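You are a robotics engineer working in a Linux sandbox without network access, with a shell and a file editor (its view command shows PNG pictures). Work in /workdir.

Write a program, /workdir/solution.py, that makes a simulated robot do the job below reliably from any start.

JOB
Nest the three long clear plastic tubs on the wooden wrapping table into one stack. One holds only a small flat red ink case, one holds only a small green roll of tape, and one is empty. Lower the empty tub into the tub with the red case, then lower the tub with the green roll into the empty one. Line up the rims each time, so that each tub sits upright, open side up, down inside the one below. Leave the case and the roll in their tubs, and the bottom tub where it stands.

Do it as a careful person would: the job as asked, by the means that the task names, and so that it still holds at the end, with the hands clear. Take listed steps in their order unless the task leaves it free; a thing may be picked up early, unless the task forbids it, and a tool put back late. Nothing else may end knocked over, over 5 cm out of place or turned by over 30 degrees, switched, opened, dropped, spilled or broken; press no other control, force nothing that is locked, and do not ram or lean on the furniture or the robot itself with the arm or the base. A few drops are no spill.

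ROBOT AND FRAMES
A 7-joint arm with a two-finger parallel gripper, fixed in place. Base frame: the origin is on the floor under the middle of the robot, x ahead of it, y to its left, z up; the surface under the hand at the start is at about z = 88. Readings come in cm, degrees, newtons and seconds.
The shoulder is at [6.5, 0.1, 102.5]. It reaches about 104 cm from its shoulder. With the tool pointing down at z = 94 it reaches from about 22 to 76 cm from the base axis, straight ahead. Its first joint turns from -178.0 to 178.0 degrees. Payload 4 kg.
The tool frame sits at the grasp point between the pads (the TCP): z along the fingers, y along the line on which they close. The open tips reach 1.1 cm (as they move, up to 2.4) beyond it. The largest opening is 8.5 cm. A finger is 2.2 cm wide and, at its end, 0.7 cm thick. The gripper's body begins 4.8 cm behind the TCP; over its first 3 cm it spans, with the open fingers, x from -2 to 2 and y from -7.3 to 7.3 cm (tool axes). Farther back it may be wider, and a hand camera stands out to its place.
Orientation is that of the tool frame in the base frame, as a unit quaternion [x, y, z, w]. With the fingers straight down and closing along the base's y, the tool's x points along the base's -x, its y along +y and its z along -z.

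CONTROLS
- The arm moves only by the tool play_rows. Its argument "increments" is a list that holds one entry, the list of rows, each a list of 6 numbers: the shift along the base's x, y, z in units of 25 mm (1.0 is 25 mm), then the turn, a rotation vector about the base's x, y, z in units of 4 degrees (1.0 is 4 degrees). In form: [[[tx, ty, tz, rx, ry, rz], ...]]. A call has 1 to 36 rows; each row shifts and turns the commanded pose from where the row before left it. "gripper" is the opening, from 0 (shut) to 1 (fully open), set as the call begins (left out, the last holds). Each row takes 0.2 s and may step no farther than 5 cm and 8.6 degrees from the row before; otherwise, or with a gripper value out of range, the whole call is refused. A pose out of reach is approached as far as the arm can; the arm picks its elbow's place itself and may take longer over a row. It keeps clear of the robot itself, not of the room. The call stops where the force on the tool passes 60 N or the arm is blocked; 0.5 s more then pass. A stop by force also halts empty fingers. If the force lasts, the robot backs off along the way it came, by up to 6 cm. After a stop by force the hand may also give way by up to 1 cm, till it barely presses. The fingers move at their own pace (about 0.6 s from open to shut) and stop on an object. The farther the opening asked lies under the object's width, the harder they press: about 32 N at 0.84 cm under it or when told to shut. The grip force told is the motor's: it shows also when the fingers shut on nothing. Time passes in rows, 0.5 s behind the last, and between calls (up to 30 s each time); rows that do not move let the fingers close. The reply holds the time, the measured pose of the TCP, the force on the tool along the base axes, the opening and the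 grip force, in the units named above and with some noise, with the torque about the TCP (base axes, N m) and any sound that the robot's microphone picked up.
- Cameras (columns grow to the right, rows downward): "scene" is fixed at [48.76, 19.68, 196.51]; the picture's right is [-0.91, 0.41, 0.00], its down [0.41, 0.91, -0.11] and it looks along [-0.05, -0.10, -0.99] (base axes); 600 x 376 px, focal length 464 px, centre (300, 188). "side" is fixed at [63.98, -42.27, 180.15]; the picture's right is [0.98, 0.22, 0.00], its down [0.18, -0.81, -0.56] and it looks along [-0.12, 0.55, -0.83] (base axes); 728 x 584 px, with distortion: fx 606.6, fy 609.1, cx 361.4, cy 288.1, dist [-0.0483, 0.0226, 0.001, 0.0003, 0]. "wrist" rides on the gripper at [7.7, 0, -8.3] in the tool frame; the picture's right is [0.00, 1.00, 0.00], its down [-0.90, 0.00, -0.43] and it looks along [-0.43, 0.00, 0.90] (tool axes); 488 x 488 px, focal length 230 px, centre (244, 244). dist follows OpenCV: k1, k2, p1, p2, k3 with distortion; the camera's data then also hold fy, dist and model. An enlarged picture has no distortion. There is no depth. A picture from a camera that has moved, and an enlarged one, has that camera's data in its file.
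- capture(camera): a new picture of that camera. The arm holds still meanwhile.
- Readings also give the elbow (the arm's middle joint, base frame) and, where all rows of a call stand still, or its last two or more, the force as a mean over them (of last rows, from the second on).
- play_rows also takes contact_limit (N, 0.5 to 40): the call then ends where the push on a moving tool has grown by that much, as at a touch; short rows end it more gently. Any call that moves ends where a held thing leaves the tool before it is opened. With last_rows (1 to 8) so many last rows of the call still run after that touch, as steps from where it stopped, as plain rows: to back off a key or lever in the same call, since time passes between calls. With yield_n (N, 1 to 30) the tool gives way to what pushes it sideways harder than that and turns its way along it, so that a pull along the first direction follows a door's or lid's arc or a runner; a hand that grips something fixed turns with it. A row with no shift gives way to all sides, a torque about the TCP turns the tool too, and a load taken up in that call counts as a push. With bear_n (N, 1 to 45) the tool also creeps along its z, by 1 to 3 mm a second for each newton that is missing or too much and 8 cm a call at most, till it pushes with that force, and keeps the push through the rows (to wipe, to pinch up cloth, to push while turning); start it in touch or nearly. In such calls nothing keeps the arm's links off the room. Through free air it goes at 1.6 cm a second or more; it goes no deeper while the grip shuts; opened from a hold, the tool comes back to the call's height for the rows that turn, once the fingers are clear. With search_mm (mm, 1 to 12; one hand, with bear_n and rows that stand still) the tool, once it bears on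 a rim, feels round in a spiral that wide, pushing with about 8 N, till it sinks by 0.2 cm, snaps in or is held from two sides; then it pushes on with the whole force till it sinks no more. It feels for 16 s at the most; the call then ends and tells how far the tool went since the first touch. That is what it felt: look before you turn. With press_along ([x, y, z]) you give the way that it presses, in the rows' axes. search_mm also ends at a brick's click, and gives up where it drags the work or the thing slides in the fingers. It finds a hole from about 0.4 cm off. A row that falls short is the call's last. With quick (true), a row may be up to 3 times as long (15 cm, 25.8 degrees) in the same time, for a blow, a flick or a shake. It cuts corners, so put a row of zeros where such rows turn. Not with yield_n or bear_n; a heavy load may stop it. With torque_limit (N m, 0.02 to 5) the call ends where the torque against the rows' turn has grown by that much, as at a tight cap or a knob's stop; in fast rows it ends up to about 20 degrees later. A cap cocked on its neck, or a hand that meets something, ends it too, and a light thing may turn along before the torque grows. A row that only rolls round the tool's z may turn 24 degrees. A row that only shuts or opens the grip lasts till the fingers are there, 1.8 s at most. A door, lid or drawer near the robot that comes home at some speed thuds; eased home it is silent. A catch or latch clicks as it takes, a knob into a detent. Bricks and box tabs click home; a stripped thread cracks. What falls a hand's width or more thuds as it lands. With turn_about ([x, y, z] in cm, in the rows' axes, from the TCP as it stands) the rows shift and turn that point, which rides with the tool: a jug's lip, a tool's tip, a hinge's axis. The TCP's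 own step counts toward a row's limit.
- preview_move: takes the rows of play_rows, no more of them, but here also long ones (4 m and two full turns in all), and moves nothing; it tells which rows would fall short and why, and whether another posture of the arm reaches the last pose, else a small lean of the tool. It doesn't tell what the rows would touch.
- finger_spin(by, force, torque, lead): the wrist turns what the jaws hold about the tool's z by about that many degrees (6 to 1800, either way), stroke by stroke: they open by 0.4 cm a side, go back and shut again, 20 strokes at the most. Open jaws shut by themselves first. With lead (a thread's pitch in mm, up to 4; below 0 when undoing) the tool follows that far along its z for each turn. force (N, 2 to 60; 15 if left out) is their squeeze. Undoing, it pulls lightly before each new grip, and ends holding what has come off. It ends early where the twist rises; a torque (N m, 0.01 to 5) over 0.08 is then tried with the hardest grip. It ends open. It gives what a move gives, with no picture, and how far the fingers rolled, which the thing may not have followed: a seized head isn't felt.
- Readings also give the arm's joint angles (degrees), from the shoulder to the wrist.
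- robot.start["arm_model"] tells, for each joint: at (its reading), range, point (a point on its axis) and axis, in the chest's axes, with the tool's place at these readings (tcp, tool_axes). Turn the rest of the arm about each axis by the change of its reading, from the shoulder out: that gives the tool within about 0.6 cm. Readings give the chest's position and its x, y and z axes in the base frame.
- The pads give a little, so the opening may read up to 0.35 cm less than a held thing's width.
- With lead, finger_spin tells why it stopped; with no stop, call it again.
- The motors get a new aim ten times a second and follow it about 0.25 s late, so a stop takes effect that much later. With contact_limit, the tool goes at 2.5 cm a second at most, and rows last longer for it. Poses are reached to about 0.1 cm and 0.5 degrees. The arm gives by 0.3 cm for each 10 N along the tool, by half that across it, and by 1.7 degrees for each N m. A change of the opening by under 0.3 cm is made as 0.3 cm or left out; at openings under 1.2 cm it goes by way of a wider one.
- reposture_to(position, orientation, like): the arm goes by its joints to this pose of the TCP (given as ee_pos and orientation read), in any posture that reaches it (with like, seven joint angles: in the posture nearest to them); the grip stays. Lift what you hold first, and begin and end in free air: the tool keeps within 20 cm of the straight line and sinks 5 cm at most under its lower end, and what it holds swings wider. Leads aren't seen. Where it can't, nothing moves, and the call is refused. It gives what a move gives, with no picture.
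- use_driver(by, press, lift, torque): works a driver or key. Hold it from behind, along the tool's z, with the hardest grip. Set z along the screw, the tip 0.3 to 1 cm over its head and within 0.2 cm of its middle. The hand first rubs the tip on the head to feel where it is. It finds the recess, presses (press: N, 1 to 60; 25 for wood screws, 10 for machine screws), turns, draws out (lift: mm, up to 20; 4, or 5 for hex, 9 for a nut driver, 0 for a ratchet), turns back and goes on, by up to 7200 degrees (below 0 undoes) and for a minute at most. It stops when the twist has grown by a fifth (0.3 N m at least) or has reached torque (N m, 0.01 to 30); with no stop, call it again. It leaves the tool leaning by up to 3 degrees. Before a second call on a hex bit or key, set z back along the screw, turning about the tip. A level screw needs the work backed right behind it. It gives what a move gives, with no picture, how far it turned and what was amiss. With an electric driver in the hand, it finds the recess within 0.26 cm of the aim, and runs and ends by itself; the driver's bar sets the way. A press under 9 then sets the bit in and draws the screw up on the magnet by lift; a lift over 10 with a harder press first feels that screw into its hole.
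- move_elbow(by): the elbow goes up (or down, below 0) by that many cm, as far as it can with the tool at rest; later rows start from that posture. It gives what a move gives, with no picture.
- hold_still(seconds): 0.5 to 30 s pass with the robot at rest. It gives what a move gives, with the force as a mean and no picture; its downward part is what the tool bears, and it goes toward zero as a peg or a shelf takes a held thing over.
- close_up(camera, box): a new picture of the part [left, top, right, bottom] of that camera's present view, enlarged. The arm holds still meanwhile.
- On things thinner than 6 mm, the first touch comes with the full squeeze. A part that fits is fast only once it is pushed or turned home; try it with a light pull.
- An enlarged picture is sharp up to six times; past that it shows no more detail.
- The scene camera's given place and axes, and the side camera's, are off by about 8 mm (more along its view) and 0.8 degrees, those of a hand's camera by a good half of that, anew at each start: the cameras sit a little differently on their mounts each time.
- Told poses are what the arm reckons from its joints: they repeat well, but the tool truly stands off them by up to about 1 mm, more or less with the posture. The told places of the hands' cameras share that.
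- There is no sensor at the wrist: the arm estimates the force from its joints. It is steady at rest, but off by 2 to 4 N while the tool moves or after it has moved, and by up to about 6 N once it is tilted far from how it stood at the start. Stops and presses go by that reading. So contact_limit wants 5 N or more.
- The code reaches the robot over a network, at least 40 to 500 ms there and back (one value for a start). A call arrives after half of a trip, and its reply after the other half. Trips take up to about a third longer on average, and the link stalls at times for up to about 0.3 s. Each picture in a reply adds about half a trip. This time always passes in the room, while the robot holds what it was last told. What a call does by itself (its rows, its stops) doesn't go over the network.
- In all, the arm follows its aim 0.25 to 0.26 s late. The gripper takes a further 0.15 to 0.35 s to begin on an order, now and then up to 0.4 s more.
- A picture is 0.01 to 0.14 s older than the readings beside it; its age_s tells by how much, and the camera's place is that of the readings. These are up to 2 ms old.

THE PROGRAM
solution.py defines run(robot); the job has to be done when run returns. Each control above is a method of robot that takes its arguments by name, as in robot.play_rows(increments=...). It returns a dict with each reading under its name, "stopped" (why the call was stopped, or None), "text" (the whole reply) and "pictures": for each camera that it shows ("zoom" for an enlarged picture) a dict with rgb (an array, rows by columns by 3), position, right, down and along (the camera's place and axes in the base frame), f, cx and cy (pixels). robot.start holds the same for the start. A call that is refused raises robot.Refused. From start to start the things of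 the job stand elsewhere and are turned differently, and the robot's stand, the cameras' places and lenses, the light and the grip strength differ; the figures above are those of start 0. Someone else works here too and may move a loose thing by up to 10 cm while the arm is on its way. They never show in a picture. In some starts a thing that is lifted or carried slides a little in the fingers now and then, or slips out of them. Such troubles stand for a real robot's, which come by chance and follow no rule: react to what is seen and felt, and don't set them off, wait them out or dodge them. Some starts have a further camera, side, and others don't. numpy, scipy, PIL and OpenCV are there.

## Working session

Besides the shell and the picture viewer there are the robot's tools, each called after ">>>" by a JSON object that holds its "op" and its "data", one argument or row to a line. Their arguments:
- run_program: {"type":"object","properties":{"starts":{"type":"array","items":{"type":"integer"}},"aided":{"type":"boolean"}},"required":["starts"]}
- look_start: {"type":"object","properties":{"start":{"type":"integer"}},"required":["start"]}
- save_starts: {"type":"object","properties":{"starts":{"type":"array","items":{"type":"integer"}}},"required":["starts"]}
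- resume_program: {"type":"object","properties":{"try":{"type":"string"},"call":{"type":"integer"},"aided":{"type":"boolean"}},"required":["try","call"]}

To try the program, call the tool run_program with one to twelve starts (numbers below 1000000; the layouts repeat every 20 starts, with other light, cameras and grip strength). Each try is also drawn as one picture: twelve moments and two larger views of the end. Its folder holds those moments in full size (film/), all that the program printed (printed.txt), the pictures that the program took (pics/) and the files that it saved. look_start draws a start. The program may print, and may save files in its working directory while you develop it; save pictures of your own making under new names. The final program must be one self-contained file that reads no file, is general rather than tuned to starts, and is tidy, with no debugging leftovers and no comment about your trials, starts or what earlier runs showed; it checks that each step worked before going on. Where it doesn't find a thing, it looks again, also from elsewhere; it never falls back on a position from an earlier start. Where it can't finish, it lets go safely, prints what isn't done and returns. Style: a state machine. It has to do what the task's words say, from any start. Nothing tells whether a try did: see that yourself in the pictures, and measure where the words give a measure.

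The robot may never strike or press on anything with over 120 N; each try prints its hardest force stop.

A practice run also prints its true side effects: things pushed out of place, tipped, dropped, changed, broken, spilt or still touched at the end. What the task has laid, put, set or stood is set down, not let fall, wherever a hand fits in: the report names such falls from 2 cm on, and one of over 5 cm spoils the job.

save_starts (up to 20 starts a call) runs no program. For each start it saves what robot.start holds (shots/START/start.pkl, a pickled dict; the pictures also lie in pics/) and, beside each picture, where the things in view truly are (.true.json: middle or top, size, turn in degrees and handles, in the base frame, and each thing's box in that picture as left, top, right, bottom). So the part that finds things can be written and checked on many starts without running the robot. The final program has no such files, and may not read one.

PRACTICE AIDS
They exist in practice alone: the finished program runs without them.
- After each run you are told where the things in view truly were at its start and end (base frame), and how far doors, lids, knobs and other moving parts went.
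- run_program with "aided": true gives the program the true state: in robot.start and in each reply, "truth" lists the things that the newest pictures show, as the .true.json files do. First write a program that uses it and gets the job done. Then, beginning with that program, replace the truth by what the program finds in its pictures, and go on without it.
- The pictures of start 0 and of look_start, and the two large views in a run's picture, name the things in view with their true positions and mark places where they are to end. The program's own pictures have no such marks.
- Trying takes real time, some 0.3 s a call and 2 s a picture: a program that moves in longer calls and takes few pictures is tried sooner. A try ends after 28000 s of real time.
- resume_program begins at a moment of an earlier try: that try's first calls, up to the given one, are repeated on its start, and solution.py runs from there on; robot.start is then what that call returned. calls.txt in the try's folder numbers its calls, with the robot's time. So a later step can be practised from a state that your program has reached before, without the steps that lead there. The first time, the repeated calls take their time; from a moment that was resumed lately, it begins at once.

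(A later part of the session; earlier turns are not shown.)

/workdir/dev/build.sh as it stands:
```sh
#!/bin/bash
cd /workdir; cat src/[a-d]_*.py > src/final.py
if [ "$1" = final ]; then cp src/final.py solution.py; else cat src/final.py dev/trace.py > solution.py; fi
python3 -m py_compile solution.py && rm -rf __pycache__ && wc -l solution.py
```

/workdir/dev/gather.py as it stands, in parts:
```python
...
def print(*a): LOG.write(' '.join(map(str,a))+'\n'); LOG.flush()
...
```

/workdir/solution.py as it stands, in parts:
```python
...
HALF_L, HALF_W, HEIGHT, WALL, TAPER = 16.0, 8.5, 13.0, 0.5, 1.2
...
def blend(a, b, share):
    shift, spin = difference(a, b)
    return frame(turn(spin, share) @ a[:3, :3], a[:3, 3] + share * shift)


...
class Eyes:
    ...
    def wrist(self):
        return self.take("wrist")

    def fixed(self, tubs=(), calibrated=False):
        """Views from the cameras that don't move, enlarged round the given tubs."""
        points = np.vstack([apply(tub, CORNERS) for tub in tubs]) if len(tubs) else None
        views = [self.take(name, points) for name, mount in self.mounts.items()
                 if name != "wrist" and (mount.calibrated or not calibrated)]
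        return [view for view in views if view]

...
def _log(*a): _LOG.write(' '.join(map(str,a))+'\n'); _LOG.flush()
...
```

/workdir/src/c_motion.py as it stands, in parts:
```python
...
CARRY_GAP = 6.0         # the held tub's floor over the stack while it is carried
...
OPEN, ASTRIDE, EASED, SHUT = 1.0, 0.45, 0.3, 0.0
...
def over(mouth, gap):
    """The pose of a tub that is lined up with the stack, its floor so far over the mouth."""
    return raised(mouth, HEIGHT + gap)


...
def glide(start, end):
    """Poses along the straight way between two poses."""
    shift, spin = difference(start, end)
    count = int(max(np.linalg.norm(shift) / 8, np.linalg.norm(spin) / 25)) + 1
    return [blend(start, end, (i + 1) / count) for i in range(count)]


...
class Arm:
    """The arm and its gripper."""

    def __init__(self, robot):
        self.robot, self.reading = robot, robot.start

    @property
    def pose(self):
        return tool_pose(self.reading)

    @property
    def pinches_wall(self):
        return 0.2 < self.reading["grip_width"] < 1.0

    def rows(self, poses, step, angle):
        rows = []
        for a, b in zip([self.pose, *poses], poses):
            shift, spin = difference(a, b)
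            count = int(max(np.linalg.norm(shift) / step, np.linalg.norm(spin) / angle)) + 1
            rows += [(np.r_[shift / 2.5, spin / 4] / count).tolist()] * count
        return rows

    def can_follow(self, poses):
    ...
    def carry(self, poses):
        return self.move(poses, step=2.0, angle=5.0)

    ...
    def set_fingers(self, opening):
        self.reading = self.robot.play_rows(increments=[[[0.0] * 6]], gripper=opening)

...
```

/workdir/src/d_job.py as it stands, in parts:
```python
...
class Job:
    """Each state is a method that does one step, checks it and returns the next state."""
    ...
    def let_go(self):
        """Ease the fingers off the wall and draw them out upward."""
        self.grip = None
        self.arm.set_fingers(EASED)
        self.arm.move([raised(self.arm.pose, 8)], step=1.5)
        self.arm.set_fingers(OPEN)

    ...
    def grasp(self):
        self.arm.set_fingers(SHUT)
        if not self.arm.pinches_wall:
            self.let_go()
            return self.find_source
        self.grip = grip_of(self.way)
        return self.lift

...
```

View /workdir/runs/014_start44/film.png

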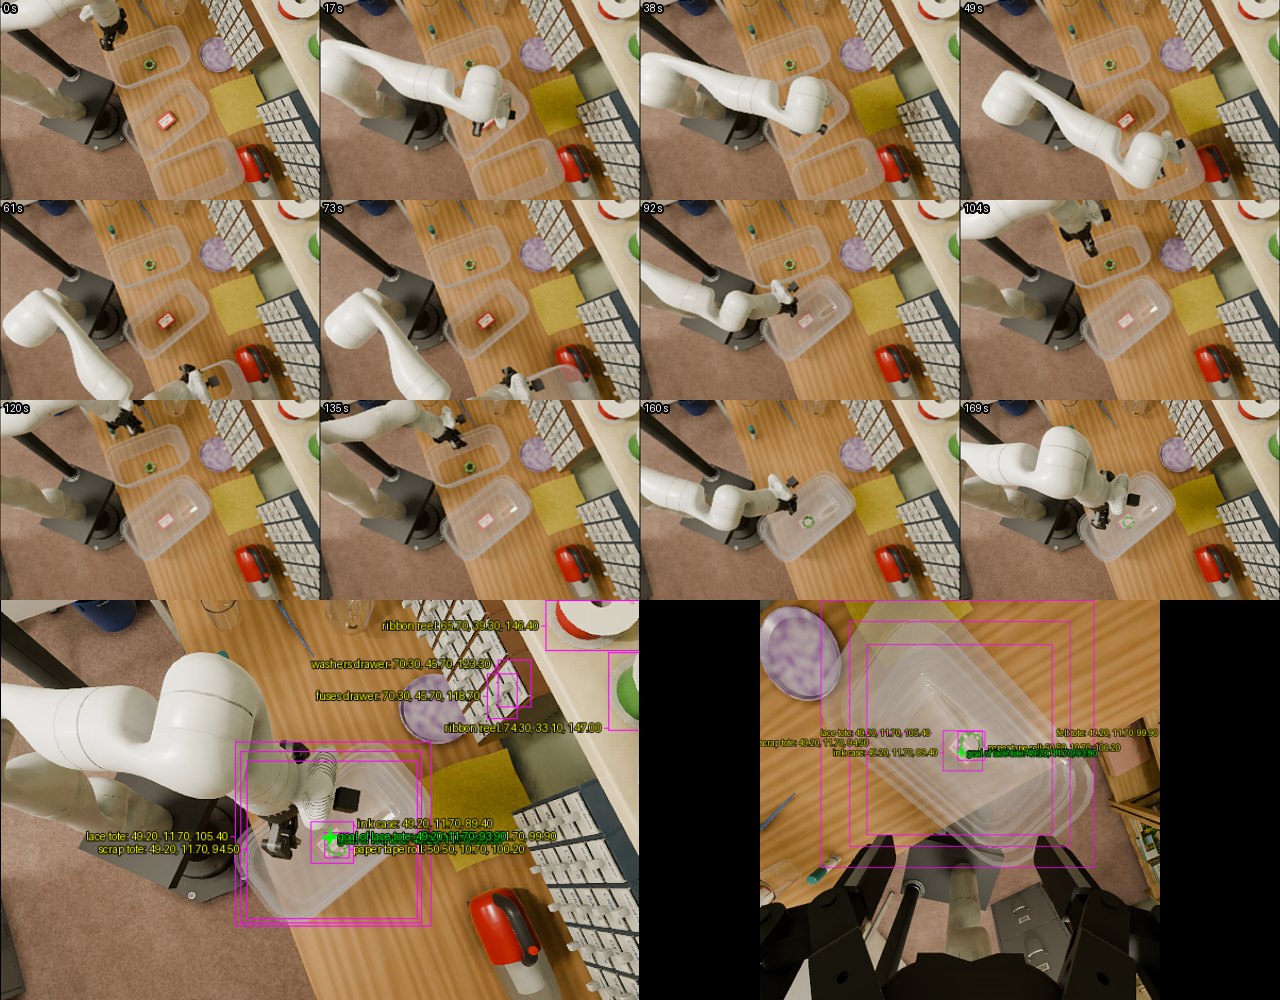

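```bash
cd /workdir && sed -n 93,99p runs/014_start44/calls.txt | cut -c1-400; ls runs/014_start44 runs/014_start44/pics | head -30; grep -h -E " w (0\.[5-9]|1\.)" runs/01[34]*/log.txt | cut -c1-150 | head -20
cat > /tmp/probe.py <<'E'
import numpy as np
def run(robot):
    r=robot.start
    def p(r): print(r['time'],r['ee_pos'],r['grip_width'],r['finger_force'],r['contact_force'],r['torque'],[(t['name'],t['centre'],t['tilt']) for t in r.get('truth',[]) if 'tote' in t['name'] and 'centre' in t and 'lace' in t['name']])
    p(r)
    for i in range(4):
        r=robot.play_rows(increments=[[[0]*6]]); p(r)
E
cp /tmp/probe.py solution.py
```

```text
93 113.8 s close_up
94 115.4 s play_rows
95 116.6 s play_rows
96 118.1 s play_rows
97 120.0 s play_rows
98 121.8 s play_rows
99 122.0 s preview_move
runs/014_start44:
calls.txt
film
film.png
log.txt
pics
printed.txt
solution.py

runs/014_start44/pics:
000_scene.json
000_scene.png
000_side.json
000_side.png
000_wrist.json
000_wrist.png
005_zoom.json
005_zoom.png
006_zoom.json
006_zoom.png
007_zoom.json
007_zoom.png
011_zoom.json
011_zoom.png
014_zoom.json
014_zoom.png
018_zoom.json
018_zoom.png
021_zoom.json
021_zoom.png
   95 play 116.6 [26.69, 38.41, 102.96] F [0.1, 0.6, -2.4] w 1.08 [42, 5, -34, 114, 32, 42, -50]  
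   79 play 103.4 [27.04, 42.28, 103.11] F [0.9, 0.7, -3.7] w 1.09 [42, 12, -40, 107, 41, 49, -60]  
```

>>> {"op": "resume_program", "data": {
  "try": "014_start44",
  "call": 95,
  "aided": true
}}

```text
start 44: the program ran to its end; ended at 120 s after 4 calls; force stops 0; side effects: lace tote is still touched; picture: runs/015_start44/film.png
truly, at the start (base frame, cm): felt tote middle [67.9, -2.8, 94.5], turned -135.0 degrees; scrap tote top [49.2, 11.9, 88.5], turned 62.0 degrees; lace tote middle [32.5, 32.5, 94.5], turned -135.0 degrees; felt tote top [67.9, -2.8, 88.5], turned -135.0 degrees; glue stick middle [12.0, 38.9, 92.8], turned 135.0 degrees; paper tape roll middle [32.5, 32.5, 89.3], turned -135.0 degrees; brush glass middle [5.0, 51.6, 92.6], turned 135.0 degrees; art brush middle [19.1, 57.3, 88.5], turned 145.0 degrees; water jug middle [32.5, 62.2, 98.5], turned -65.0 degrees; scrap tote middle [49.2, 11.9, 94.5], turned 62.0 degrees; lid middle [-4.9, 58.7, 97.9], turned 135.0 degrees; ink case middle [49.2, 11.9, 89.4], turned 62.0 degrees; paste jar middle [-4.9, 58.7, 93.1], turned 135.0 degrees
truly, at the end (base frame, cm): felt tote middle [49.2, 11.8, 100.0], turned -118.0 degrees; scrap tote top [49.2, 11.8, 88.5], turned 62.0 degrees; lace tote middle [32.5, 32.6, 98.3], turned -135.0 degrees; felt tote top [49.2, 11.8, 93.9], turned -118.0 degrees; paper tape roll middle [33.4, 31.3, 93.1], turned -141.0 degrees; glue stick middle [12.0, 38.9, 92.8], turned 135.0 degrees; art brush middle [19.1, 57.3, 88.5], turned 145.0 degrees; water jug middle [32.5, 62.2, 98.5], turned -65.0 degrees; brush glass middle [5.0, 51.6, 92.6], turned 135.0 degrees; bumpers drawer middle [49.9, 66.1, 104.9], slid to 0.0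 (shut 0.0, open 10.5); chains drawer middle [55.0, 61.0, 104.9], slid to -0.0 (shut 0.0, open 10.5); scrap tote middle [49.2, 11.8, 94.5], turned 62.0 degrees; springs drawer middle [49.9, 66.1, 109.5], slid to -0.0 (shut 0.0, open 10.5); corks drawer middle [55.0, 61.0, 109.5], slid to 0.0 (shut 0.0, open 10.5); ink case middle [49.2, 11.8, 89.4], turned 62.0 degrees; paint palette middle [59.4, 49.5, 88.6], turned 135.0 degrees
truly, parts that move: nuts drawer slides from 0 (shut) to 105 (open) mm: 0 at the start, 0 to 0 on the way, 0 at the end; tacks drawer slides from 0 (shut) to 105 (open) mm: 0 at the start, 0 to 0 on the way, 0 at the end; anchors drawer slides from 0 (shut) to 105 (open) mm: -0 at the start, -0 to -0 on the way, -0 at the end; picture hooks drawer slides from 0 (shut) to 105 (open) mm: 0 at the start, 0 to 0 on the way, 0 at the end; cable ties drawer slides from 0 (shut) to 105 (open) mm: 0 at the start, 0 to 0 on the way, 0 at the end; bulbs drawer slides from 0 (shut) to 105 (open) mm: 0 at the start, 0 to 0 on the way, 0 at the end; springs drawer slides from 0 (shut) to 105 (open) mm: -0 at the start, -0 to -0 on the way, -0 at the end; corks drawer slides from 0 (shut) to 105 (open) mm: 0 at the start, 0 to 0 on the way, 0 at the end
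116.6 [26.69, 38.42, 102.98] 1.08 4.7 [0.1, 0.6, -2.4] [0.07, 0.05, 0.0] [('lace tote', [32.1, 33.3, 97.1], 9)]
117.6 [26.7, 38.4, 103.0] 0.4 31.1 [-0.9, 1.0, -1.5] [0.01, 0.12, -0.1] [('lace tote', [32.5, 32.6, 98.4], 1)]
118.5 [26.72, 38.41, 102.99] 0.4 30.9 [-0.6, 0.8, -2.0] [0.02, 0.07, -0.1] [('lace tote', [32.5, 32.6, 98.3], 1)]
119.5 [26.72, 38.41, 102.99] 0.4 30.4 [-0.6, 0.7, -1.9] [0.04, 0.09, -0.1] [('lace tote', [32.5, 32.6, 98.3], 1)]
120.4 [26.72, 38.41, 102.99] 0.4 30.9 [-0.6, 0.6, -1.8] [0.04, 0.08, -0.09] [('lace tote', [32.5, 32.6, 98.3], 1)]
```

```bash
cd /workdir && cat > dev/slides.py <<'E'
import sys,re,glob
for d in sorted([x for p in sys.argv[1:] for x in glob.glob(f'/workdir/runs/{p}*')]):
    out=[];st=''
    for l in open(d+'/log.txt'):
        if l.startswith('STATE'):
            st=l.split()[1]
            if st=='grasp': out.append('|')
            if st in('lost','put_back','withdraw'): out.append(st.upper())
        elif 'locate_held' in l:
            if 'None' in l: out.append(st[0]+':None'); continue
            m=re.findall(r'\[([^\]]*)\]',l); ch=[x for x in m if len(x.split())==6 and ',' not in x][0].split()
            out.append(f"{st[0]}{-float(ch[2]):.1f}"+(f"/p{float(ch[4]):.0f}" if abs(float(ch[4]))>1.5 else ''))
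    print(d.split('/')[-1],' '.join(out))
E
python3 dev/slides.py 013 014
```

```text
013_start0 | l-0.1 l-0.2 a0.0 a0.0 e-0.0 | l0.0 l-0.1 a-0.0 a0.0 a-0.0 e-0.1
013_start11 | l0.1 l0.1 a0.1 a0.1 e0.1 | l-0.0 l-0.0 a-0.1 a-0.1 e-0.1
013_start12 | l0.1 l-0.1 a0.0 a0.0 e-0.0 | l0.0 l0.0 a0.1 a0.1 e0.0
013_start13 | l-0.1 l-0.2 a-0.2 a-0.1 e-0.1 | l-0.1 l-0.1 a-0.1 a-0.0 e-0.0
013_start14 | l-0.0 l-0.1 a-0.1 a-0.0 e-0.1 | l0.1 l0.0 a0.8 a0.8 a0.7 e1.1
013_start15 | l0.0 l-0.0 a0.0 a0.0 e0.0 | l0.1 l0.0 a-0.1 a-0.0 e-0.0
013_start16 | l-0.1 l-0.1 a0.0 a-0.0 e-0.0 | l0.0 l0.0 a-0.1 a-0.1 e-0.0
013_start17 | l-0.2 l-0.2 a-0.0 a-0.1 e-0.1 | l-0.0 l-0.1 a-0.0 a-0.1 e-0.2
013_start18 | l0.1 l-0.1 a0.0 a0.0 e0.0 | l0.1 l0.1 a-0.0 a0.0 e0.1
013_start19 | l-0.1 l-0.1 a-0.1 a-0.1 e-0.1 | l-0.1 l-0.2 a-0.2 a-0.1 e-0.2
013_start2 | l0.1 l-0.1 a-0.1 a-0.1 e-0.1 | l-0.1 l1.3 a1.3 a1.3 e1.3
013_start5 | l0.3 l0.6 a-0.0 a-0.0 e-0.0 | l-0.0 l-0.1 a-0.1 a-0.1 e-0.1
014_start21 | l0.2 l0.1 a0.1 a0.0 e0.1 | l0.1 l0.0 a0.1 a-0.0 e-0.0
014_start23 | l0.3 l0.5 a0.5 a0.5 e0.6 | l-0.0 l1.1 a1.7 a1.7 e1.8
014_start24 | l0.0 l-0.1 a0.1 a-0.1 e0.0 | l0.1 l-0.0 a-0.0 a0.0 e-0.0
014_start27 | l-0.1 l-0.1 a-0.1 a-0.0 e-0.1 | l-0.2 l-0.1 a-0.1 a-0.1 e-0.1
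014_start28 | l-0.1 l-0.1 a-0.1 a-0.1 e-0.1 | l-0.1 l0.1 a0.7/p-2 a0.8 e0.8
014_start29 | l-0.1 l-0.2 a0.0 a0.0 e0.0 | l0.1 l0.1 a-0.0 a-0.0 e-0.0
014_start30 | l-0.1 l-0.0 a-0.2 a-0.1 e-0.1 | l-0.1 l0.4 a1.4 a1.4 e1.5
014_start41 | l-0.0 LOST | l0.6 l0.6 a1.4 a1.4 e2.0/p-2 | l0.0 l0.0 a0.0 a0.0 e0.1
014_start43 | l-0.1 l-0.1 a0.7 a0.7 e0.7 | l0.1 l0.0 a0.1 a0.1 e0.1
014_start44 | l0.0 l0.1 a0.1 a0.1 e0.1 | LOST | l-0.0 l-0.1 a0.1 a0.1 e0.0
014_start47 | l-0.3 l0.2 a0.3 a0.4 e0.4 | l0.1 l0.1 a-0.0 a-0.0 e-0.0
014_start48 | l-0.0 l0.3 a1.0 a0.9 e1.0 | LOST | l0.0 l-0.1 a-0.0 a-0.0 e0.4
```

```bash
cd /workdir && python3 - <<'E'
import re
p='src/c_motion.py'; s=open(p).read()
s=s.replace('''    @property
    def pinches_wall(self):
        return 0.2 < self.reading["grip_width"] < 1.0
''','''    @property
    def holds(self):
        """Whether something keeps the fingers from shutting."""
        return self.reading["grip_width"] > 0.2

    @property
    def pinches_wall(self):
        return self.holds and self.reading["grip_width"] < 2 * WALL
''')
open(p,'w').write(s)
p='src/d_job.py'; s=open(p).read()
s=s.replace('self.arm.pinches_wall','self.arm.holds')
s=s.replace('''        self.arm.set_fingers(SHUT)
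        if not self.arm.holds:
            self.let_go()''','''        self.arm.set_fingers(SHUT)
        if not self.arm.pinches_wall:
            self.let_go()''')
open(p,'w').write(s)
E
cat > dev/mischief_drop.py <<'E'

# ---- development only: let the tub slide out at some share of the carry, to practise the recovery
_orig_carry=Job.carry
def _carry(self):
    h=int(abs(sum(self.robot.start['joint angles'])*10))
    which=('empty','green')[h%2]
    if self.todo[0]==which and not getattr(self,'_done',0):
        self._done=1
        share=(h//2%10)/9
        top=self.held
        goal=blend(top,over(self.mouth,CARRY_GAP),share)
        self.arm.carry([t@self.grip for t in glide(top,goal)])
        _log('MISCHIEF drop',which,round(share,2))
        self.arm.set_fingers(0.22); self.arm.reading=self.robot.play_rows(increments=[[[0]*6]*3]); self.arm.set_fingers(SHUT)
        self.eyes.fixed(); self.eyes.wrist()
        return self.lost
    return _orig_carry(self)
Job.carry=_carry
E
dev/build.sh && cat dev/mischief_drop.py >> solution.py
```

```text
1049 solution.py
```

>>> {"op": "run_program", "data": {
  "starts": [0,1,2,3,4,7,8,9,10,12],
  "aided": true
}}

```text
start 0: the program ran to its end; ended at 122 s after 102 calls; force stops 0; side effects: lace tote was dropped, not set down; picture: runs/016_start0/film.png
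truly, at the start (base frame, cm): felt tote middle [66.3, -10.5, 94.5], turned 159.0 degrees; scrap tote top [44.8, 13.6, 88.5], turned 56.0 degrees; lace tote middle [32.5, 32.5, 94.5], turned -135.0 degrees; felt tote top [66.3, -10.5, 88.5], turned 159.0 degrees; scrap tote middle [44.8, 13.6, 94.5], turned 56.0 degrees; ink case middle [44.8, 13.6, 89.4], turned 56.0 degrees; paper tape roll middle [32.5, 32.5, 89.3], turned -135.0 degrees
truly, at the end (base frame, cm): felt tote middle [44.6, 13.4, 99.9], turned -125.0 degrees; scrap tote top [44.6, 13.4, 88.5], turned 55.0 degrees; lace tote middle [44.4, 13.7, 109.2], turned -126.0 degrees; felt tote top [44.6, 13.4, 93.9], turned -125.0 degrees; paper tape roll middle [45.3, 12.8, 102.3], turned -126.0 degrees; scrap tote middle [44.6, 13.4, 94.5], turned 55.0 degrees; ink case middle [44.6, 13.4, 89.4], turned 55.0 degrees; fuse packet middle [68.5, 43.9, 118.2], turned 36.0 degrees; ribbon reel middle [79.6, 25.6, 146.4], turned -44.0 degrees; washers drawer middle [70.3, 45.7, 123.3], slid to 0.0 (shut 0.0, open 10.5); wooden bead middle [83.8, 28.6, 123.1], turned -45.0 degrees
truly, parts that move: ear wires drawer slides from 0 (shut) to 105 (open) mm: 0 at the start, 0 to 0 on the way, 0 at the end; wood beads drawer slides from 0 (shut) to 105 (open) mm: 0 at the start, 0 to 0 on the way, 0 at the end; wire drawer slides from 0 (shut) to 105 (open) mm: -0 at the start, -0 to -0 on the way, -0 at the end; hand vacuum power button slides from 0 (shut) to 2 (open) mm: -0 at the start, -0 to -0 on the way, -0 at the end; hinges drawer slides from 0 (shut) to 105 (open) mm: -0 at the start, -0 to -0 on the way, -0 at the end; felt pads drawer slides from 0 (shut) to 105 (open) mm: 0 at the start, 0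 to 0 on the way, 0 at the end; bulbs drawer slides from 0 (shut) to 105 (open) mm: 0 at the start, 0 to 0 on the way, 0 at the end; anchors drawer slides from 0 (shut) to 105 (open) mm: -0 at the start, -0 to -0 on the way, -0 at the end
The three tubs are nested.

start 1: the program ran to its end; ended at 92 s after 79 calls; force stops 0; side effects: felt tote tipped; felt tote was dropped, not set down; picture: runs/016_start1/film.png
truly, at the start (base frame, cm): felt tote middle [71.3, -8.4, 94.5], turned -46.0 degrees; scrap tote top [48.2, 20.2, 88.5], turned 42.0 degrees; lace tote middle [32.5, 32.5, 94.5], turned -135.0 degrees; felt tote top [71.3, -8.4, 88.5], turned -46.0 degrees
truly, at the end (base frame, cm): felt tote middle [59.1, -9.5, 96.0], turned 7.0 degrees; scrap tote top [48.2, 20.2, 88.5], turned 42.0 degrees; lace tote middle [32.5, 32.5, 94.5], turned -135.0 degrees; felt tote top [58.4, -3.5, 95.5], turned 7.0 degrees; scrap tote middle [48.2, 20.2, 94.5], turned 42.0 degrees; ribbon reel middle [79.6, 25.6, 146.4], turned -44.0 degrees; ink case middle [48.2, 20.2, 89.4], turned 42.0 degrees; wood beads drawer middle [85.6, 30.4, 123.3], slid to 0.0 (shut 0.0, open 10.5); ribbon reel middle [74.3, 33.1, 147.0], turned -48.0 degrees; ear wires drawer middle [85.6, 30.4, 118.7], slid to 0.0 (shut 0.0, open 10.5); ribbon reel middle [65.7, 39.3, 146.4], turned -50.0 degrees; glass beads drawer middle [90.7, 25.3, 123.3], slid to 0.0 (shut 0.0, open 10.5); wire drawer middle [85.6, 30.4, 114.1], slid to -0.0 (shut 0.0, open 10.5); head pins drawer middle [90.7, 25.3, 118.7], slid to 0.0 (shut 0.0, open 10.5); hand vacuum power button middle [90.2, 6.7, 103.2], slid to -0.0 (shut 0.0, open 0.2); washers drawer middle [70.3, 45.7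, 123.3], slid to 0.0 (shut 0.0, open 10.5)
truly, parts that move: screw eyes drawer slides from 0 (shut) to 105 (open) mm: 0 at the start, 0 to 0 on the way, 0 at the end; fuses drawer slides from 0 (shut) to 105 (open) mm: 0 at the start, 0 to 0 on the way, 0 at the end; staples drawer slides from 0 (shut) to 105 (open) mm: 0 at the start, 0 to 0 on the way, 0 at the end; washers drawer slides from 0 (shut) to 105 (open) mm: 0 at the start, 0 to 0 on the way, 0 at the end; knobs drawer slides from 0 (shut) to 105 (open) mm: 0 at the start, 0 to 0 on the way, 0 at the end; key rings drawer slides from 0 (shut) to 105 (open) mm: 0 at the start, 0 to 0 on the way, 0 at the end; spare keys drawer slides from 0 (shut) to 105 (open) mm: 0 at the start, 0 to 0 on the way, 0 at the end; clips drawer slides from 0 (shut) to 105 (open) mm: 0 at the start, 0 to 0 on the way, 0 at the end
Not nested: the empty and the green tub, as the empty tub wasn't found standing on the table.

start 2: the program ran to its end; ended at 154 s after 150 calls; force stops 0; side effects: none; picture: runs/016_start2/film.png
truly, at the start (base frame, cm): felt tote middle [73.3, 1.3, 94.5], turned 133.0 degrees; scrap tote top [48.9, 13.8, 88.5], turned 44.0 degrees; lace tote middle [32.3, 36.0, 94.5], turned 34.0 degrees; felt tote top [73.3, 1.3, 88.5], turned 133.0 degrees; scrap tote middle [48.9, 13.8, 94.5], turned 44.0 degrees; ink case middle [48.9, 13.8, 89.4], turned 44.0 degrees; paper tape roll middle [32.3, 36.0, 89.3], turned 34.0 degrees; hand vacuum power button middle [86.7, 10.2, 103.2], slid to -0.0 (shut 0.0, open 0.2); wire drawer middle [82.0, 33.9, 114.1], slid to -0.0 (shut 0.0, open 10.5); pom poms drawer middle [82.0, 33.9, 109.5], slid to 0.0 (shut 0.0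, open 10.5); ear wires drawer middle [82.0, 33.9, 118.7], slid to 0.0 (shut 0.0, open 10.5)
truly, at the end (base frame, cm): felt tote middle [51.2, 11.5, 99.9], turned -144.0 degrees; scrap tote top [51.2, 11.5, 88.5], turned 36.0 degrees; lace tote middle [51.2, 11.5, 105.4], turned 36.0 degrees; felt tote top [51.2, 11.5, 93.9], turned -144.0 degrees; paper tape roll middle [51.3, 11.9, 100.2], turned 50.0 degrees; scrap tote middle [51.2, 11.5, 94.5], turned 36.0 degrees; ink case middle [50.3, 12.5, 89.4], turned 39.0 degrees; ribbon reel middle [76.0, 29.1, 146.4], turned -44.0 degrees; ribbon reel middle [62.1, 42.8, 146.4], turned -50.0 degrees; ribbon reel middle [70.8, 36.7, 147.0], turned -48.0 degrees; wood beads drawer middle [82.0, 33.9, 123.3], slid to 0.0 (shut 0.0, open 10.5); ear wires drawer middle [82.0, 33.9, 118.7], slid to 0.0 (shut 0.0, open 10.5); washers drawer middle [66.8, 49.2, 123.3], slid to 0.0 (shut 0.0, open 10.5); screw packet middle [59.9, 52.5, 122.8], turned -18.0 degrees; fuses drawer middle [66.8, 49.2, 118.7], slid to 0.0 (shut 0.0, open 10.5)
truly, parts that move: hand vacuum power button slides from 0 (shut) to 2 (open) mm: -0 at the start, -0 to -0 on the way, -0 at the end; wire drawer slides from 0 (shut) to 105 (open) mm: -0 at the start, -0 to -0 on the way, -0 at the end; pom poms drawer slides from 0 (shut) to 105 (open) mm: 0 at the start, 0 to 0 on the way, 0 at the end; ear wires drawer slides from 0 (shut) to 105 (open) mm: 0 at the start, 0 to 0 on the way, 0 at the end; wood beads drawer slides from 0 (shut) to 105 (open) mm: 0 at the start, 0 to 0 on the way, 0 at the end; fuses drawer slides from 0 (shut) to 105 (open) mm: 0 at the start, 0 to 0 on the way, 0 at the end; washers drawer slides from 0 (shut) to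 105 (open) mm: 0 at the start, 0 to 0 on the way, 0 at the end; head pins drawer slides from 0 (shut) to 105 (open) mm: 0 at the start, 0 to 0 on the way, 0 at the end
The three tubs are nested.

start 3: the program ran to its end; ended at 262 s after 203 calls; force stops 0; side effects: none; picture: runs/016_start3/film.png
truly, at the start (base frame, cm): felt tote middle [69.6, -7.4, 94.5], turned -173.0 degrees; scrap tote top [46.7, 18.4, 88.5], turned -135.0 degrees; lace tote middle [32.0, 35.6, 94.5], turned 52.0 degrees; felt tote top [69.6, -7.4, 88.5], turned -173.0 degrees; scrap tote middle [46.7, 18.4, 94.5], turned -135.0 degrees; ink case middle [46.7, 18.4, 89.4], turned -135.0 degrees; hand vacuum power button middle [86.7, 10.2, 103.2], slid to -0.0 (shut 0.0, open 0.2); paper tape roll middle [32.0, 35.6, 89.3], turned 52.0 degrees
truly, at the end (base frame, cm): felt tote middle [46.6, 18.2, 99.9], turned -135.0 degrees; scrap tote top [46.6, 18.2, 88.5], turned -135.0 degrees; lace tote middle [46.6, 18.2, 105.4], turned 45.0 degrees; felt tote top [46.6, 18.2, 93.9], turned -135.0 degrees; paper tape roll middle [47.6, 17.7, 100.2], turned 55.0 degrees; scrap tote middle [46.6, 18.2, 94.5], turned -135.0 degrees; ribbon reel middle [62.1, 42.8, 146.4], turned -50.0 degrees; ink case middle [46.6, 18.2, 89.4], turned -135.0 degrees; screw packet middle [59.9, 52.5, 122.8], turned -18.0 degrees; ribbon reel middle [70.8, 36.7, 147.0], turned -48.0 degrees; washers drawer middle [66.8, 49.2, 123.3], slid to 0.0 (shut 0.0, open 10.5); ribbon reel middle [76.0, 29.1, 146.4], turned -44.0 degrees; fuses drawer middle [66.8, 49.2, 118.7], slid to 0.0 (shut 0.0, open 10.5); screws drawer middle [61.7, 54.3, 123.3], slid to -0.0 (shut 0.0,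 open 10.5); screw eyes drawer middle [66.8, 49.2, 114.1], slid to 0.0 (shut 0.0, open 10.5); ribbon reel middle [56.5, 51.6, 145.9], turned -50.0 degrees
truly, parts that move: hand vacuum power button slides from 0 (shut) to 2 (open) mm: -0 at the start, -0 to -0 on the way, -0 at the end; screw eyes drawer slides from 0 (shut) to 105 (open) mm: 0 at the start, 0 to 0 on the way, 0 at the end; fuses drawer slides from 0 (shut) to 105 (open) mm: 0 at the start, 0 to 0 on the way, 0 at the end; staples drawer slides from 0 (shut) to 105 (open) mm: 0 at the start, 0 to 0 on the way, 0 at the end; washers drawer slides from 0 (shut) to 105 (open) mm: 0 at the start, 0 to 0 on the way, 0 at the end; spare keys drawer slides from 0 (shut) to 105 (open) mm: 0 at the start, 0 to 0 on the way, 0 at the end; knobs drawer slides from 0 (shut) to 105 (open) mm: 0 at the start, 0 to 0 on the way, 0 at the end; key rings drawer slides from 0 (shut) to 105 (open) mm: 0 at the start, 0 to 0 on the way, 0 at the end
The three tubs are nested.

start 4: the program ran to its end; ended at 183 s after 159 calls; force stops 0; side effects: none; picture: runs/016_start4/film.png
truly, at the start (base frame, cm): felt tote middle [67.9, -2.8, 94.5], turned -135.0 degrees; scrap tote top [49.2, 11.9, 88.5], turned 62.0 degrees; lace tote middle [32.5, 32.5, 94.5], turned -135.0 degrees; felt tote top [67.9, -2.8, 88.5], turned -135.0 degrees; scrap tote middle [49.2, 11.9, 94.5], turned 62.0 degrees; ink case middle [49.2, 11.9, 89.4], turned 62.0 degrees; paper tape roll middle [32.5, 32.5, 89.3], turned -135.0 degrees; fuses drawer middle [70.3, 45.7, 118.7], slid to 0.0 (shut 0.0, open 10.5); spare key packet middle [68.5, 43.9, 104.4], turned 171.0 degrees; screw eyes drawer middle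 [70.3, 45.7, 114.1], slid to 0.0 (shut 0.0, open 10.5); washers drawer middle [70.3, 45.7, 123.3], slid to 0.0 (shut 0.0, open 10.5); key rings drawer middle [65.2, 50.8, 118.7], slid to 0.0 (shut 0.0, open 10.5); knobs drawer middle [65.2, 50.8, 114.1], slid to 0.0 (shut 0.0, open 10.5); screws drawer middle [65.2, 50.8, 123.3], slid to -0.0 (shut 0.0, open 10.5); staples drawer middle [70.3, 45.7, 109.5], slid to 0.0 (shut 0.0, open 10.5); clips drawer middle [65.2, 50.8, 109.5], slid to 0.0 (shut 0.0, open 10.5)
truly, at the end (base frame, cm): felt tote middle [47.4, 13.1, 99.9], turned -126.0 degrees; scrap tote top [47.4, 13.1, 88.5], turned 54.0 degrees; lace tote middle [47.4, 13.1, 105.4], turned -126.0 degrees; felt tote top [47.4, 13.1, 93.9], turned -126.0 degrees; paper tape roll middle [47.4, 13.1, 100.2], turned -126.0 degrees; scrap tote middle [47.4, 13.1, 94.5], turned 54.0 degrees; ink case middle [48.0, 12.5, 89.4], turned 57.0 degrees; ribbon reel middle [65.7, 39.3, 146.4], turned -50.0 degrees; washers drawer middle [70.3, 45.7, 123.3], slid to 0.0 (shut 0.0, open 10.5); fuses drawer middle [70.3, 45.7, 118.7], slid to 0.0 (shut 0.0, open 10.5); ribbon reel middle [60.1, 48.1, 145.9], turned -50.0 degrees; screws drawer middle [65.2, 50.8, 123.3], slid to -0.0 (shut 0.0, open 10.5); screw eyes drawer middle [70.3, 45.7, 114.1], slid to 0.0 (shut 0.0, open 10.5); key rings drawer middle [65.2, 50.8, 118.7], slid to 0.0 (shut 0.0, open 10.5)
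truly, parts that move: fuses drawer slides from 0 (shut) to 105 (open) mm: 0 at the start, 0 to 0 on the way, 0 at the end; screw eyes drawer slides from 0 (shut) to 105 (open) mm: 0 at the start, 0 to 0 on the way, 0 at the end; washers drawer slides from 0 (shut) to 105 (open) mm: 0 at the start, 0 to 0 on the way, 0 at the end; key rings drawer slides from 0 (shut) to 105 (open) mm: 0 at the start, 0 to 0 on the way, 0 at the end; knobs drawer slides from 0 (shut) to 105 (open) mm: 0 at the start, 0 to 0 on the way, 0 at the end; screws drawer slides from 0 (shut) to 105 (open) mm: -0 at the start, -0 to -0 on the way, -0 at the end; staples drawer slides from 0 (shut) to 105 (open) mm: 0 at the start, 0 to 0 on the way, 0 at the end; clips drawer slides from 0 (shut) to 105 (open) mm: 0 at the start, 0 to 0 on the way, 0 at the end
The three tubs are nested.

start 7: the program ran to its end; ended at 136 s after 103 calls; force stops 0; side effects: lace tote was dropped, not set down; picture: runs/016_start7/film.png
truly, at the start (base frame, cm): felt tote middle [59.7, -5.0, 94.5], turned 29.0 degrees; scrap tote top [36.7, 24.1, 88.5], turned -133.0 degrees; lace tote middle [21.9, 36.1, 94.5], turned -135.0 degrees; felt tote top [59.7, -5.0, 88.5], turned 29.0 degrees; scrap tote middle [36.7, 24.1, 94.5], turned -133.0 degrees; ink case middle [36.7, 24.1, 89.4], turned -133.0 degrees; hand vacuum power button middle [79.6, 10.2, 103.2], slid to -0.0 (shut 0.0, open 0.2)
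truly, at the end (base frame, cm): felt tote middle [36.8, 24.0, 99.9], turned 47.0 degrees; scrap tote top [36.8, 24.0, 88.5], turned -133.0 degrees; lace tote middle [36.5, 24.2, 109.2], turned -133.0 degrees; felt tote top [36.8, 24.0, 93.8], turned 47.0 degrees; paper tape roll middle [37.4, 23.2, 102.3], turned -134.0 degrees; ribbon reel middle [55.1, 42.8, 146.4], turned -50.0 degrees; scrap tote middle [36.8, 24.0, 94.5], turned -133.0 degrees; washers drawer middle [59.7, 49.2, 123.3], slid to 0.0 (shut 0.0, open 10.5); ribbon reel middle [63.7, 36.7, 147.0], turned -48.0 degrees; fuses drawer middle [59.7, 49.2, 118.7], slid to 0.0 (shut 0.0, open 10.5); ink case middle [36.8, 24.1, 89.4], turned -133.0 degrees; screws drawer middle [54.6, 54.3, 123.3], slid to -0.0 (shut 0.0, open 10.5); ribbon reel middle [49.5, 51.6, 145.9], turned -50.0 degrees; screw eyes drawer middle [59.7, 49.2, 114.1], slid to 0.0 (shut 0.0, open 10.5); key rings drawer middle [54.6, 54.3, 118.7], slid to 0.0 (shut 0.0, open 10.5); ribbon reel middle [68.9, 29.1, 146.4], turned -44.0 degrees
truly, parts that move: hand vacuum power button slides from 0 (shut) to 2 (open) mm: -0 at the start, -0 to -0 on the way, -0 at the end; head pins drawer slides from 0 (shut) to 105 (open) mm: 0 at the start, 0 to 0 on the way, 0 at the end; glass beads drawer slides from 0 (shut) to 105 (open) mm: 0 at the start, 0 to 0 on the way, 0 at the end; cones drawer slides from 0 (shut) to 105 (open) mm: 0 at the start, 0 to 0 on the way, 0 at the end; crimps drawer slides from 0 (shut) to 105 (open) mm: 0 at the start, 0 to 0 on the way, 0 at the end; seed beads drawer slides from 0 (shut) to 105 (open) mm: 0 at the start, 0 to 0 on the way, 0 at the end; ear wires drawer slides from 0 (shut) to 105 (open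) mm: 0 at the start, 0 to 0 on the way, 0 at the end; bails drawer slides from 0 (shut) to 105 (open) mm: 0 at the start, 0 to 0 on the way, 0 at the end
The three tubs are nested.

start 8: the program ran to its end; ended at 96 s after 78 calls; force stops 0; side effects: felt tote tipped; felt tote was dropped, not set down; picture: runs/016_start8/film.png
truly, at the start (base frame, cm): felt tote middle [73.5, -4.0, 94.5], turned 65.0 degrees; scrap tote top [50.2, 21.9, 88.5], turned -135.0 degrees; lace tote middle [32.7, 36.5, 94.5], turned 43.0 degrees; felt tote top [73.5, -4.0, 88.5], turned 65.0 degrees; scrap tote middle [50.2, 21.9, 94.5], turned -135.0 degrees; ink case middle [50.2, 21.9, 89.4], turned -135.0 degrees
truly, at the end (base frame, cm): felt tote middle [61.2, 2.9, 96.0], turned 64.0 degrees; scrap tote top [50.2, 21.9, 88.5], turned -135.0 degrees; lace tote middle [32.7, 36.5, 94.5], turned 43.0 degrees; felt tote top [66.6, 0.3, 95.5], turned 64.0 degrees; scrap tote middle [50.2, 21.9, 94.5], turned -135.0 degrees; ink case middle [50.2, 21.9, 89.4], turned -135.0 degrees; hand vacuum power button middle [90.2, 13.7, 103.2], slid to -0.0 (shut 0.0, open 0.2)
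truly, parts that move: screw eyes drawer slides from 0 (shut) to 105 (open) mm: 0 at the start, 0 to 0 on the way, 0 at the end; fuses drawer slides from 0 (shut) to 105 (open) mm: 0 at the start, 0 to 0 on the way, 0 at the end; staples drawer slides from 0 (shut) to 105 (open) mm: 0 at the start, 0 to 0 on the way, 0 at the end; washers drawer slides from 0 (shut) to 105 (open) mm: 0 at the start, 0 to 0 on the way, 0 at the end; spare keys drawer slides from 0 (shut) to 105 (open) mm: 0 at the start, 0 to 0 on the way, 0 at the end; knobs drawer slides from 0 (shut) to 105 (open) mm: 0 at the start, 0 to 0 on the way, 0 at the end; hinges drawer slides from 0 (shut) to 105 (open) mm: -0 at the start, -0 to -0 on the way, -0 at the end; felt pads drawer slides from 0 (shut) to 105 (open) mm: 0 at the start, 0 to 0 on the way, 0 at the end
Not nested: the empty and the green tub, as the empty tub wasn't found standing on the table.

start 9: the program ran to its end; ended at 158 s after 148 calls; force stops 0; side effects: none; picture: runs/016_start9/film.png
truly, at the start (base frame, cm): felt tote middle [68.7, -10.2, 94.5], turned 54.0 degrees; scrap tote top [46.7, 18.4, 88.5], turned -135.0 degrees; lace tote middle [31.0, 34.3, 94.5], turned -130.0 degrees; felt tote top [68.7, -10.2, 88.5], turned 54.0 degrees; scrap tote middle [46.7, 18.4, 94.5], turned -135.0 degrees; ink case middle [46.7, 18.4, 89.4], turned -135.0 degrees; fuse packet middle [65.0, 47.4, 118.2], turned 36.0 degrees; paper tape roll middle [31.0, 34.3, 89.3], turned -130.0 degrees; wire packet middle [80.3, 32.2, 113.6], turned 63.0 degrees; ear wire packet middle [80.3, 32.2, 118.2], turned 9.0 degrees; pom pom packet middle [80.3, 32.2, 109.0], turned 117.0 degrees; screw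 eyes drawer middle [66.8, 49.2, 114.1], slid to 0.0 (shut 0.0, open 10.5); fuses drawer middle [66.8, 49.2, 118.7], slid to 0.0 (shut 0.0, open 10.5); staples drawer middle [66.8, 49.2, 109.5], slid to 0.0 (shut 0.0, open 10.5); wooden bead middle [80.3, 32.2, 123.1], turned -45.0 degrees; heart packet middle [80.3, 32.2, 104.4], turned 171.0 degrees
truly, at the end (base frame, cm): felt tote middle [46.5, 18.2, 99.9], turned 46.0 degrees; scrap tote top [46.5, 18.3, 88.5], turned -134.0 degrees; lace tote middle [46.5, 18.3, 105.4], turned -134.0 degrees; felt tote top [46.5, 18.3, 93.9], turned 46.0 degrees; paper tape roll middle [46.5, 18.2, 100.2], turned -134.0 degrees; scrap tote middle [46.5, 18.3, 94.5], turned -134.0 degrees; ink case middle [46.5, 18.2, 89.4], turned -135.0 degrees; ribbon reel middle [62.1, 42.8, 146.4], turned -50.0 degrees; fuse packet middle [65.0, 47.4, 118.2], turned 36.0 degrees; ribbon reel middle [70.8, 36.7, 147.0], turned -48.0 degrees; washers drawer middle [66.8, 49.2, 123.3], slid to 0.0 (shut 0.0, open 10.5); ribbon reel middle [76.0, 29.1, 146.4], turned -44.0 degrees; wooden bead middle [80.3, 32.2, 123.1], turned -45.0 degrees; fuses drawer middle [66.8, 49.2, 118.7], slid to 0.0 (shut 0.0, open 10.5); ear wire packet middle [80.3, 32.2, 118.2], turned 9.0 degrees; ribbon reel middle [56.5, 51.6, 145.9], turned -50.0 degrees
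truly, parts that move: screw eyes drawer slides from 0 (shut) to 105 (open) mm: 0 at the start, 0 to 0 on the way, 0 at the end; fuses drawer slides from 0 (shut) to 105 (open) mm: 0 at the start, 0 to 0 on the way, 0 at the end; staples drawer slides from 0 (shut) to 105 (open) mm: 0 at the start, 0 to 0 on the way, 0 at the end; washers drawer slides from 0 (shut) to 105 (open) mm: 0 at the start, 0 to 0 on the way, 0 at the end; ear wires drawer slides from 0 (shut) to 105 (open) mm: 0 at the start, 0 to 0 on the way, 0 at the end; hand vacuum power button slides from 0 (shut) to 2 (open) mm: -0 at the start, -0 to -0 on the way, -0 at the end; hinges drawer slides from 0 (shut) to 105 (open) mm: -0 at the start, -0 to -0 on the way, -0 at the end; felt pads drawer slides from 0 (shut) to 105 (open) mm: 0 at the start, 0 to 0 on the way, 0 at the end
The three tubs are nested.

start 10: the program ran to its end; ended at 220 s after 188 calls; force stops 0; side effects: none; picture: runs/016_start10/film.png
truly, at the start (base frame, cm): felt tote middle [72.1, -5.9, 94.5], turned -53.0 degrees; scrap tote top [52.5, 14.2, 88.5], turned -133.0 degrees; lace tote middle [29.0, 36.1, 94.5], turned -135.0 degrees; felt tote top [72.1, -5.9, 88.5], turned -53.0 degrees; paper tape roll middle [29.0, 36.1, 89.3], turned -135.0 degrees; glue stick middle [8.5, 42.4, 92.8], turned 135.0 degrees; scrap tote middle [52.5, 14.2, 94.5], turned -133.0 degrees; ink case middle [52.5, 14.2, 89.4], turned -133.0 degrees; felt pads drawer middle [56.6, 59.4, 118.7], slid to 0.0 (shut 0.0, open 10.5); key rings drawer middle [61.7, 54.3, 118.7], slid to 0.0 (shut 0.0, open 10.5); cup hooks drawer middle [56.6, 59.4, 123.3], slid to 0.0 (shut 0.0, open 10.5); screws drawer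 middle [61.7, 54.3, 123.3], slid to -0.0 (shut 0.0, open 10.5); hinges drawer middle [56.6, 59.4, 114.1], slid to -0.0 (shut 0.0, open 10.5); knobs drawer middle [61.7, 54.3, 114.1], slid to 0.0 (shut 0.0, open 10.5)
truly, at the end (base frame, cm): felt tote middle [51.5, 14.9, 100.0], turned 43.0 degrees; scrap tote top [51.5, 14.9, 88.5], turned -137.0 degrees; lace tote middle [51.5, 14.9, 105.4], turned -137.0 degrees; felt tote top [51.5, 14.9, 93.9], turned 43.0 degrees; paper tape roll middle [51.5, 14.9, 100.2], turned -137.0 degrees; scrap tote middle [51.5, 14.9, 94.5], turned -137.0 degrees; ink case middle [51.7, 14.7, 89.4], turned -137.0 degrees; ribbon reel middle [62.1, 42.8, 146.4], turned -50.0 degrees; ribbon reel middle [76.0, 29.1, 146.4], turned -44.0 degrees; ribbon reel middle [70.8, 36.7, 147.0], turned -48.0 degrees; wood beads drawer middle [82.0, 33.9, 123.3], slid to 0.0 (shut 0.0, open 10.5); washers drawer middle [66.8, 49.2, 123.3], slid to 0.0 (shut 0.0, open 10.5); ear wires drawer middle [82.0, 33.9, 118.7], slid to 0.0 (shut 0.0, open 10.5); fuses drawer middle [66.8, 49.2, 118.7], slid to 0.0 (shut 0.0, open 10.5); wire drawer middle [82.0, 33.9, 114.1], slid to -0.0 (shut 0.0, open 10.5); screw eyes drawer middle [66.8, 49.2, 114.1], slid to 0.0 (shut 0.0, open 10.5)
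truly, parts that move: felt pads drawer slides from 0 (shut) to 105 (open) mm: 0 at the start, 0 to 0 on the way, 0 at the end; key rings drawer slides from 0 (shut) to 105 (open) mm: 0 at the start, 0 to 0 on the way, 0 at the end; cup hooks drawer slides from 0 (shut) to 105 (open) mm: 0 at the start, 0 to 0 on the way, 0 at the end; screws drawer slides from 0 (shut) to 105 (open) mm: -0 at the start, -0 to -0 on the way, -0 at the end; hinges drawer slides from 0 (shut) to 105 (open) mm: -0 at the start, -0 to -0 on the way, -0 at the end; knobs drawer slides from 0 (shut) to 105 (open) mm: 0 at the start, 0 to 0 on the way, 0 at the end; anchors drawer slides from 0 (shut) to 105 (open) mm: -0 at the start, -0 to -0 on the way, -0 at the end; picture hooks drawer slides from 0 (shut) to 105 (open) mm: 0 at the start, 0 to 0 on the way, 0 at the end
The three tubs are nested.

start 12: the program ran to its end; ended at 161 s after 103 calls; force stops 0; side effects: paper tape roll x tipped; lace tote tipped; paper tape roll x was pushed out of place; lace tote was dropped, not set down; picture: runs/016_start12/film.png
truly, at the start (base frame, cm): felt tote middle [77.9, 2.5, 94.5], turned -46.0 degrees; scrap tote top [53.0, 19.4, 88.5], turned 53.0 degrees; lace tote middle [34.3, 39.1, 94.5], turned -137.0 degrees; felt tote top [77.9, 2.5, 88.5], turned -46.0 degrees; scrap tote middle [53.0, 19.4, 94.5], turned 53.0 degrees; ink case middle [53.0, 19.4, 89.4], turned 53.0 degrees; paper tape roll middle [34.3, 39.1, 89.3], turned -137.0 degrees
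truly, at the end (base frame, cm): felt tote middle [52.8, 19.3, 99.9], turned 52.0 degrees; scrap tote top [52.8, 19.3, 88.5], turned 52.0 degrees; lace tote middle [35.4, 40.3, 96.0], turned -148.0 degrees; felt tote top [52.8, 19.3, 93.9], turned 52.0 degrees; scrap tote middle [52.8, 19.3, 94.5], turned 52.0 degrees; ink case middle [52.8, 19.3, 89.4], turned 52.0 degrees; paper tape roll middle [34.8, 38.6, 89.2], turned 163.0 degrees; ribbon reel middle [65.7, 46.4, 146.4], turned -50.0 degrees; washers drawer middle [70.3, 52.8, 123.3], slid to 0.0 (shut 0.0, open 10.5); fuses drawer middle [70.3, 52.8, 118.7], slid to 0.0 (shut 0.0, open 10.5); screw eyes drawer middle [70.3, 52.8, 114.1], slid to 0.0 (shut 0.0, open 10.5); key rings drawer middle [65.2, 57.8, 118.7], slid to 0.0 (shut 0.0, open 10.5); knobs drawer middle [65.2, 57.8, 114.1], slid to 0.0 (shut 0.0, open 10.5); staples drawer middle [70.3, 52.8, 109.5], slid to 0.0 (shut 0.0, open 10.5); ribbon reel middle [60.1, 55.2, 145.9], turned -50.0 degrees; ribbon reel middle [74.3, 40.2, 147.0], turned -48.0 degrees
truly, parts that move: ear wires drawer slides from 0 (shut) to 105 (open) mm: 0 at the start, 0 to 0 on the way, 0 at the end; wood beads drawer slides from 0 (shut) to 105 (open) mm: 0 at the start, 0 to 0 on the way, 0 at the end; screw eyes drawer slides from 0 (shut) to 105 (open) mm: 0 at the start, 0 to 0 on the way, 0 at the end; fuses drawer slides from 0 (shut) to 105 (open) mm: 0 at the start, 0 to 0 on the way, 0 at the end; wire drawer slides from 0 (shut) to 105 (open) mm: -0 at the start, -0 to -0 on the way, -0 at the end; staples drawer slides from 0 (shut) to 105 (open) mm: 0 at the start, 0 to 0 on the way, 0 at the end; washers drawer slides from 0 (shut) to 105 (open) mm: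 0 at the start, 0 to 0 on the way, 0 at the end; pom poms drawer slides from 0 (shut) to 105 (open) mm: 0 at the start, 0 to 0 on the way, 0 at the end
Not nested: the green tub, as the arm can't carry the green tub from where it stands.
```

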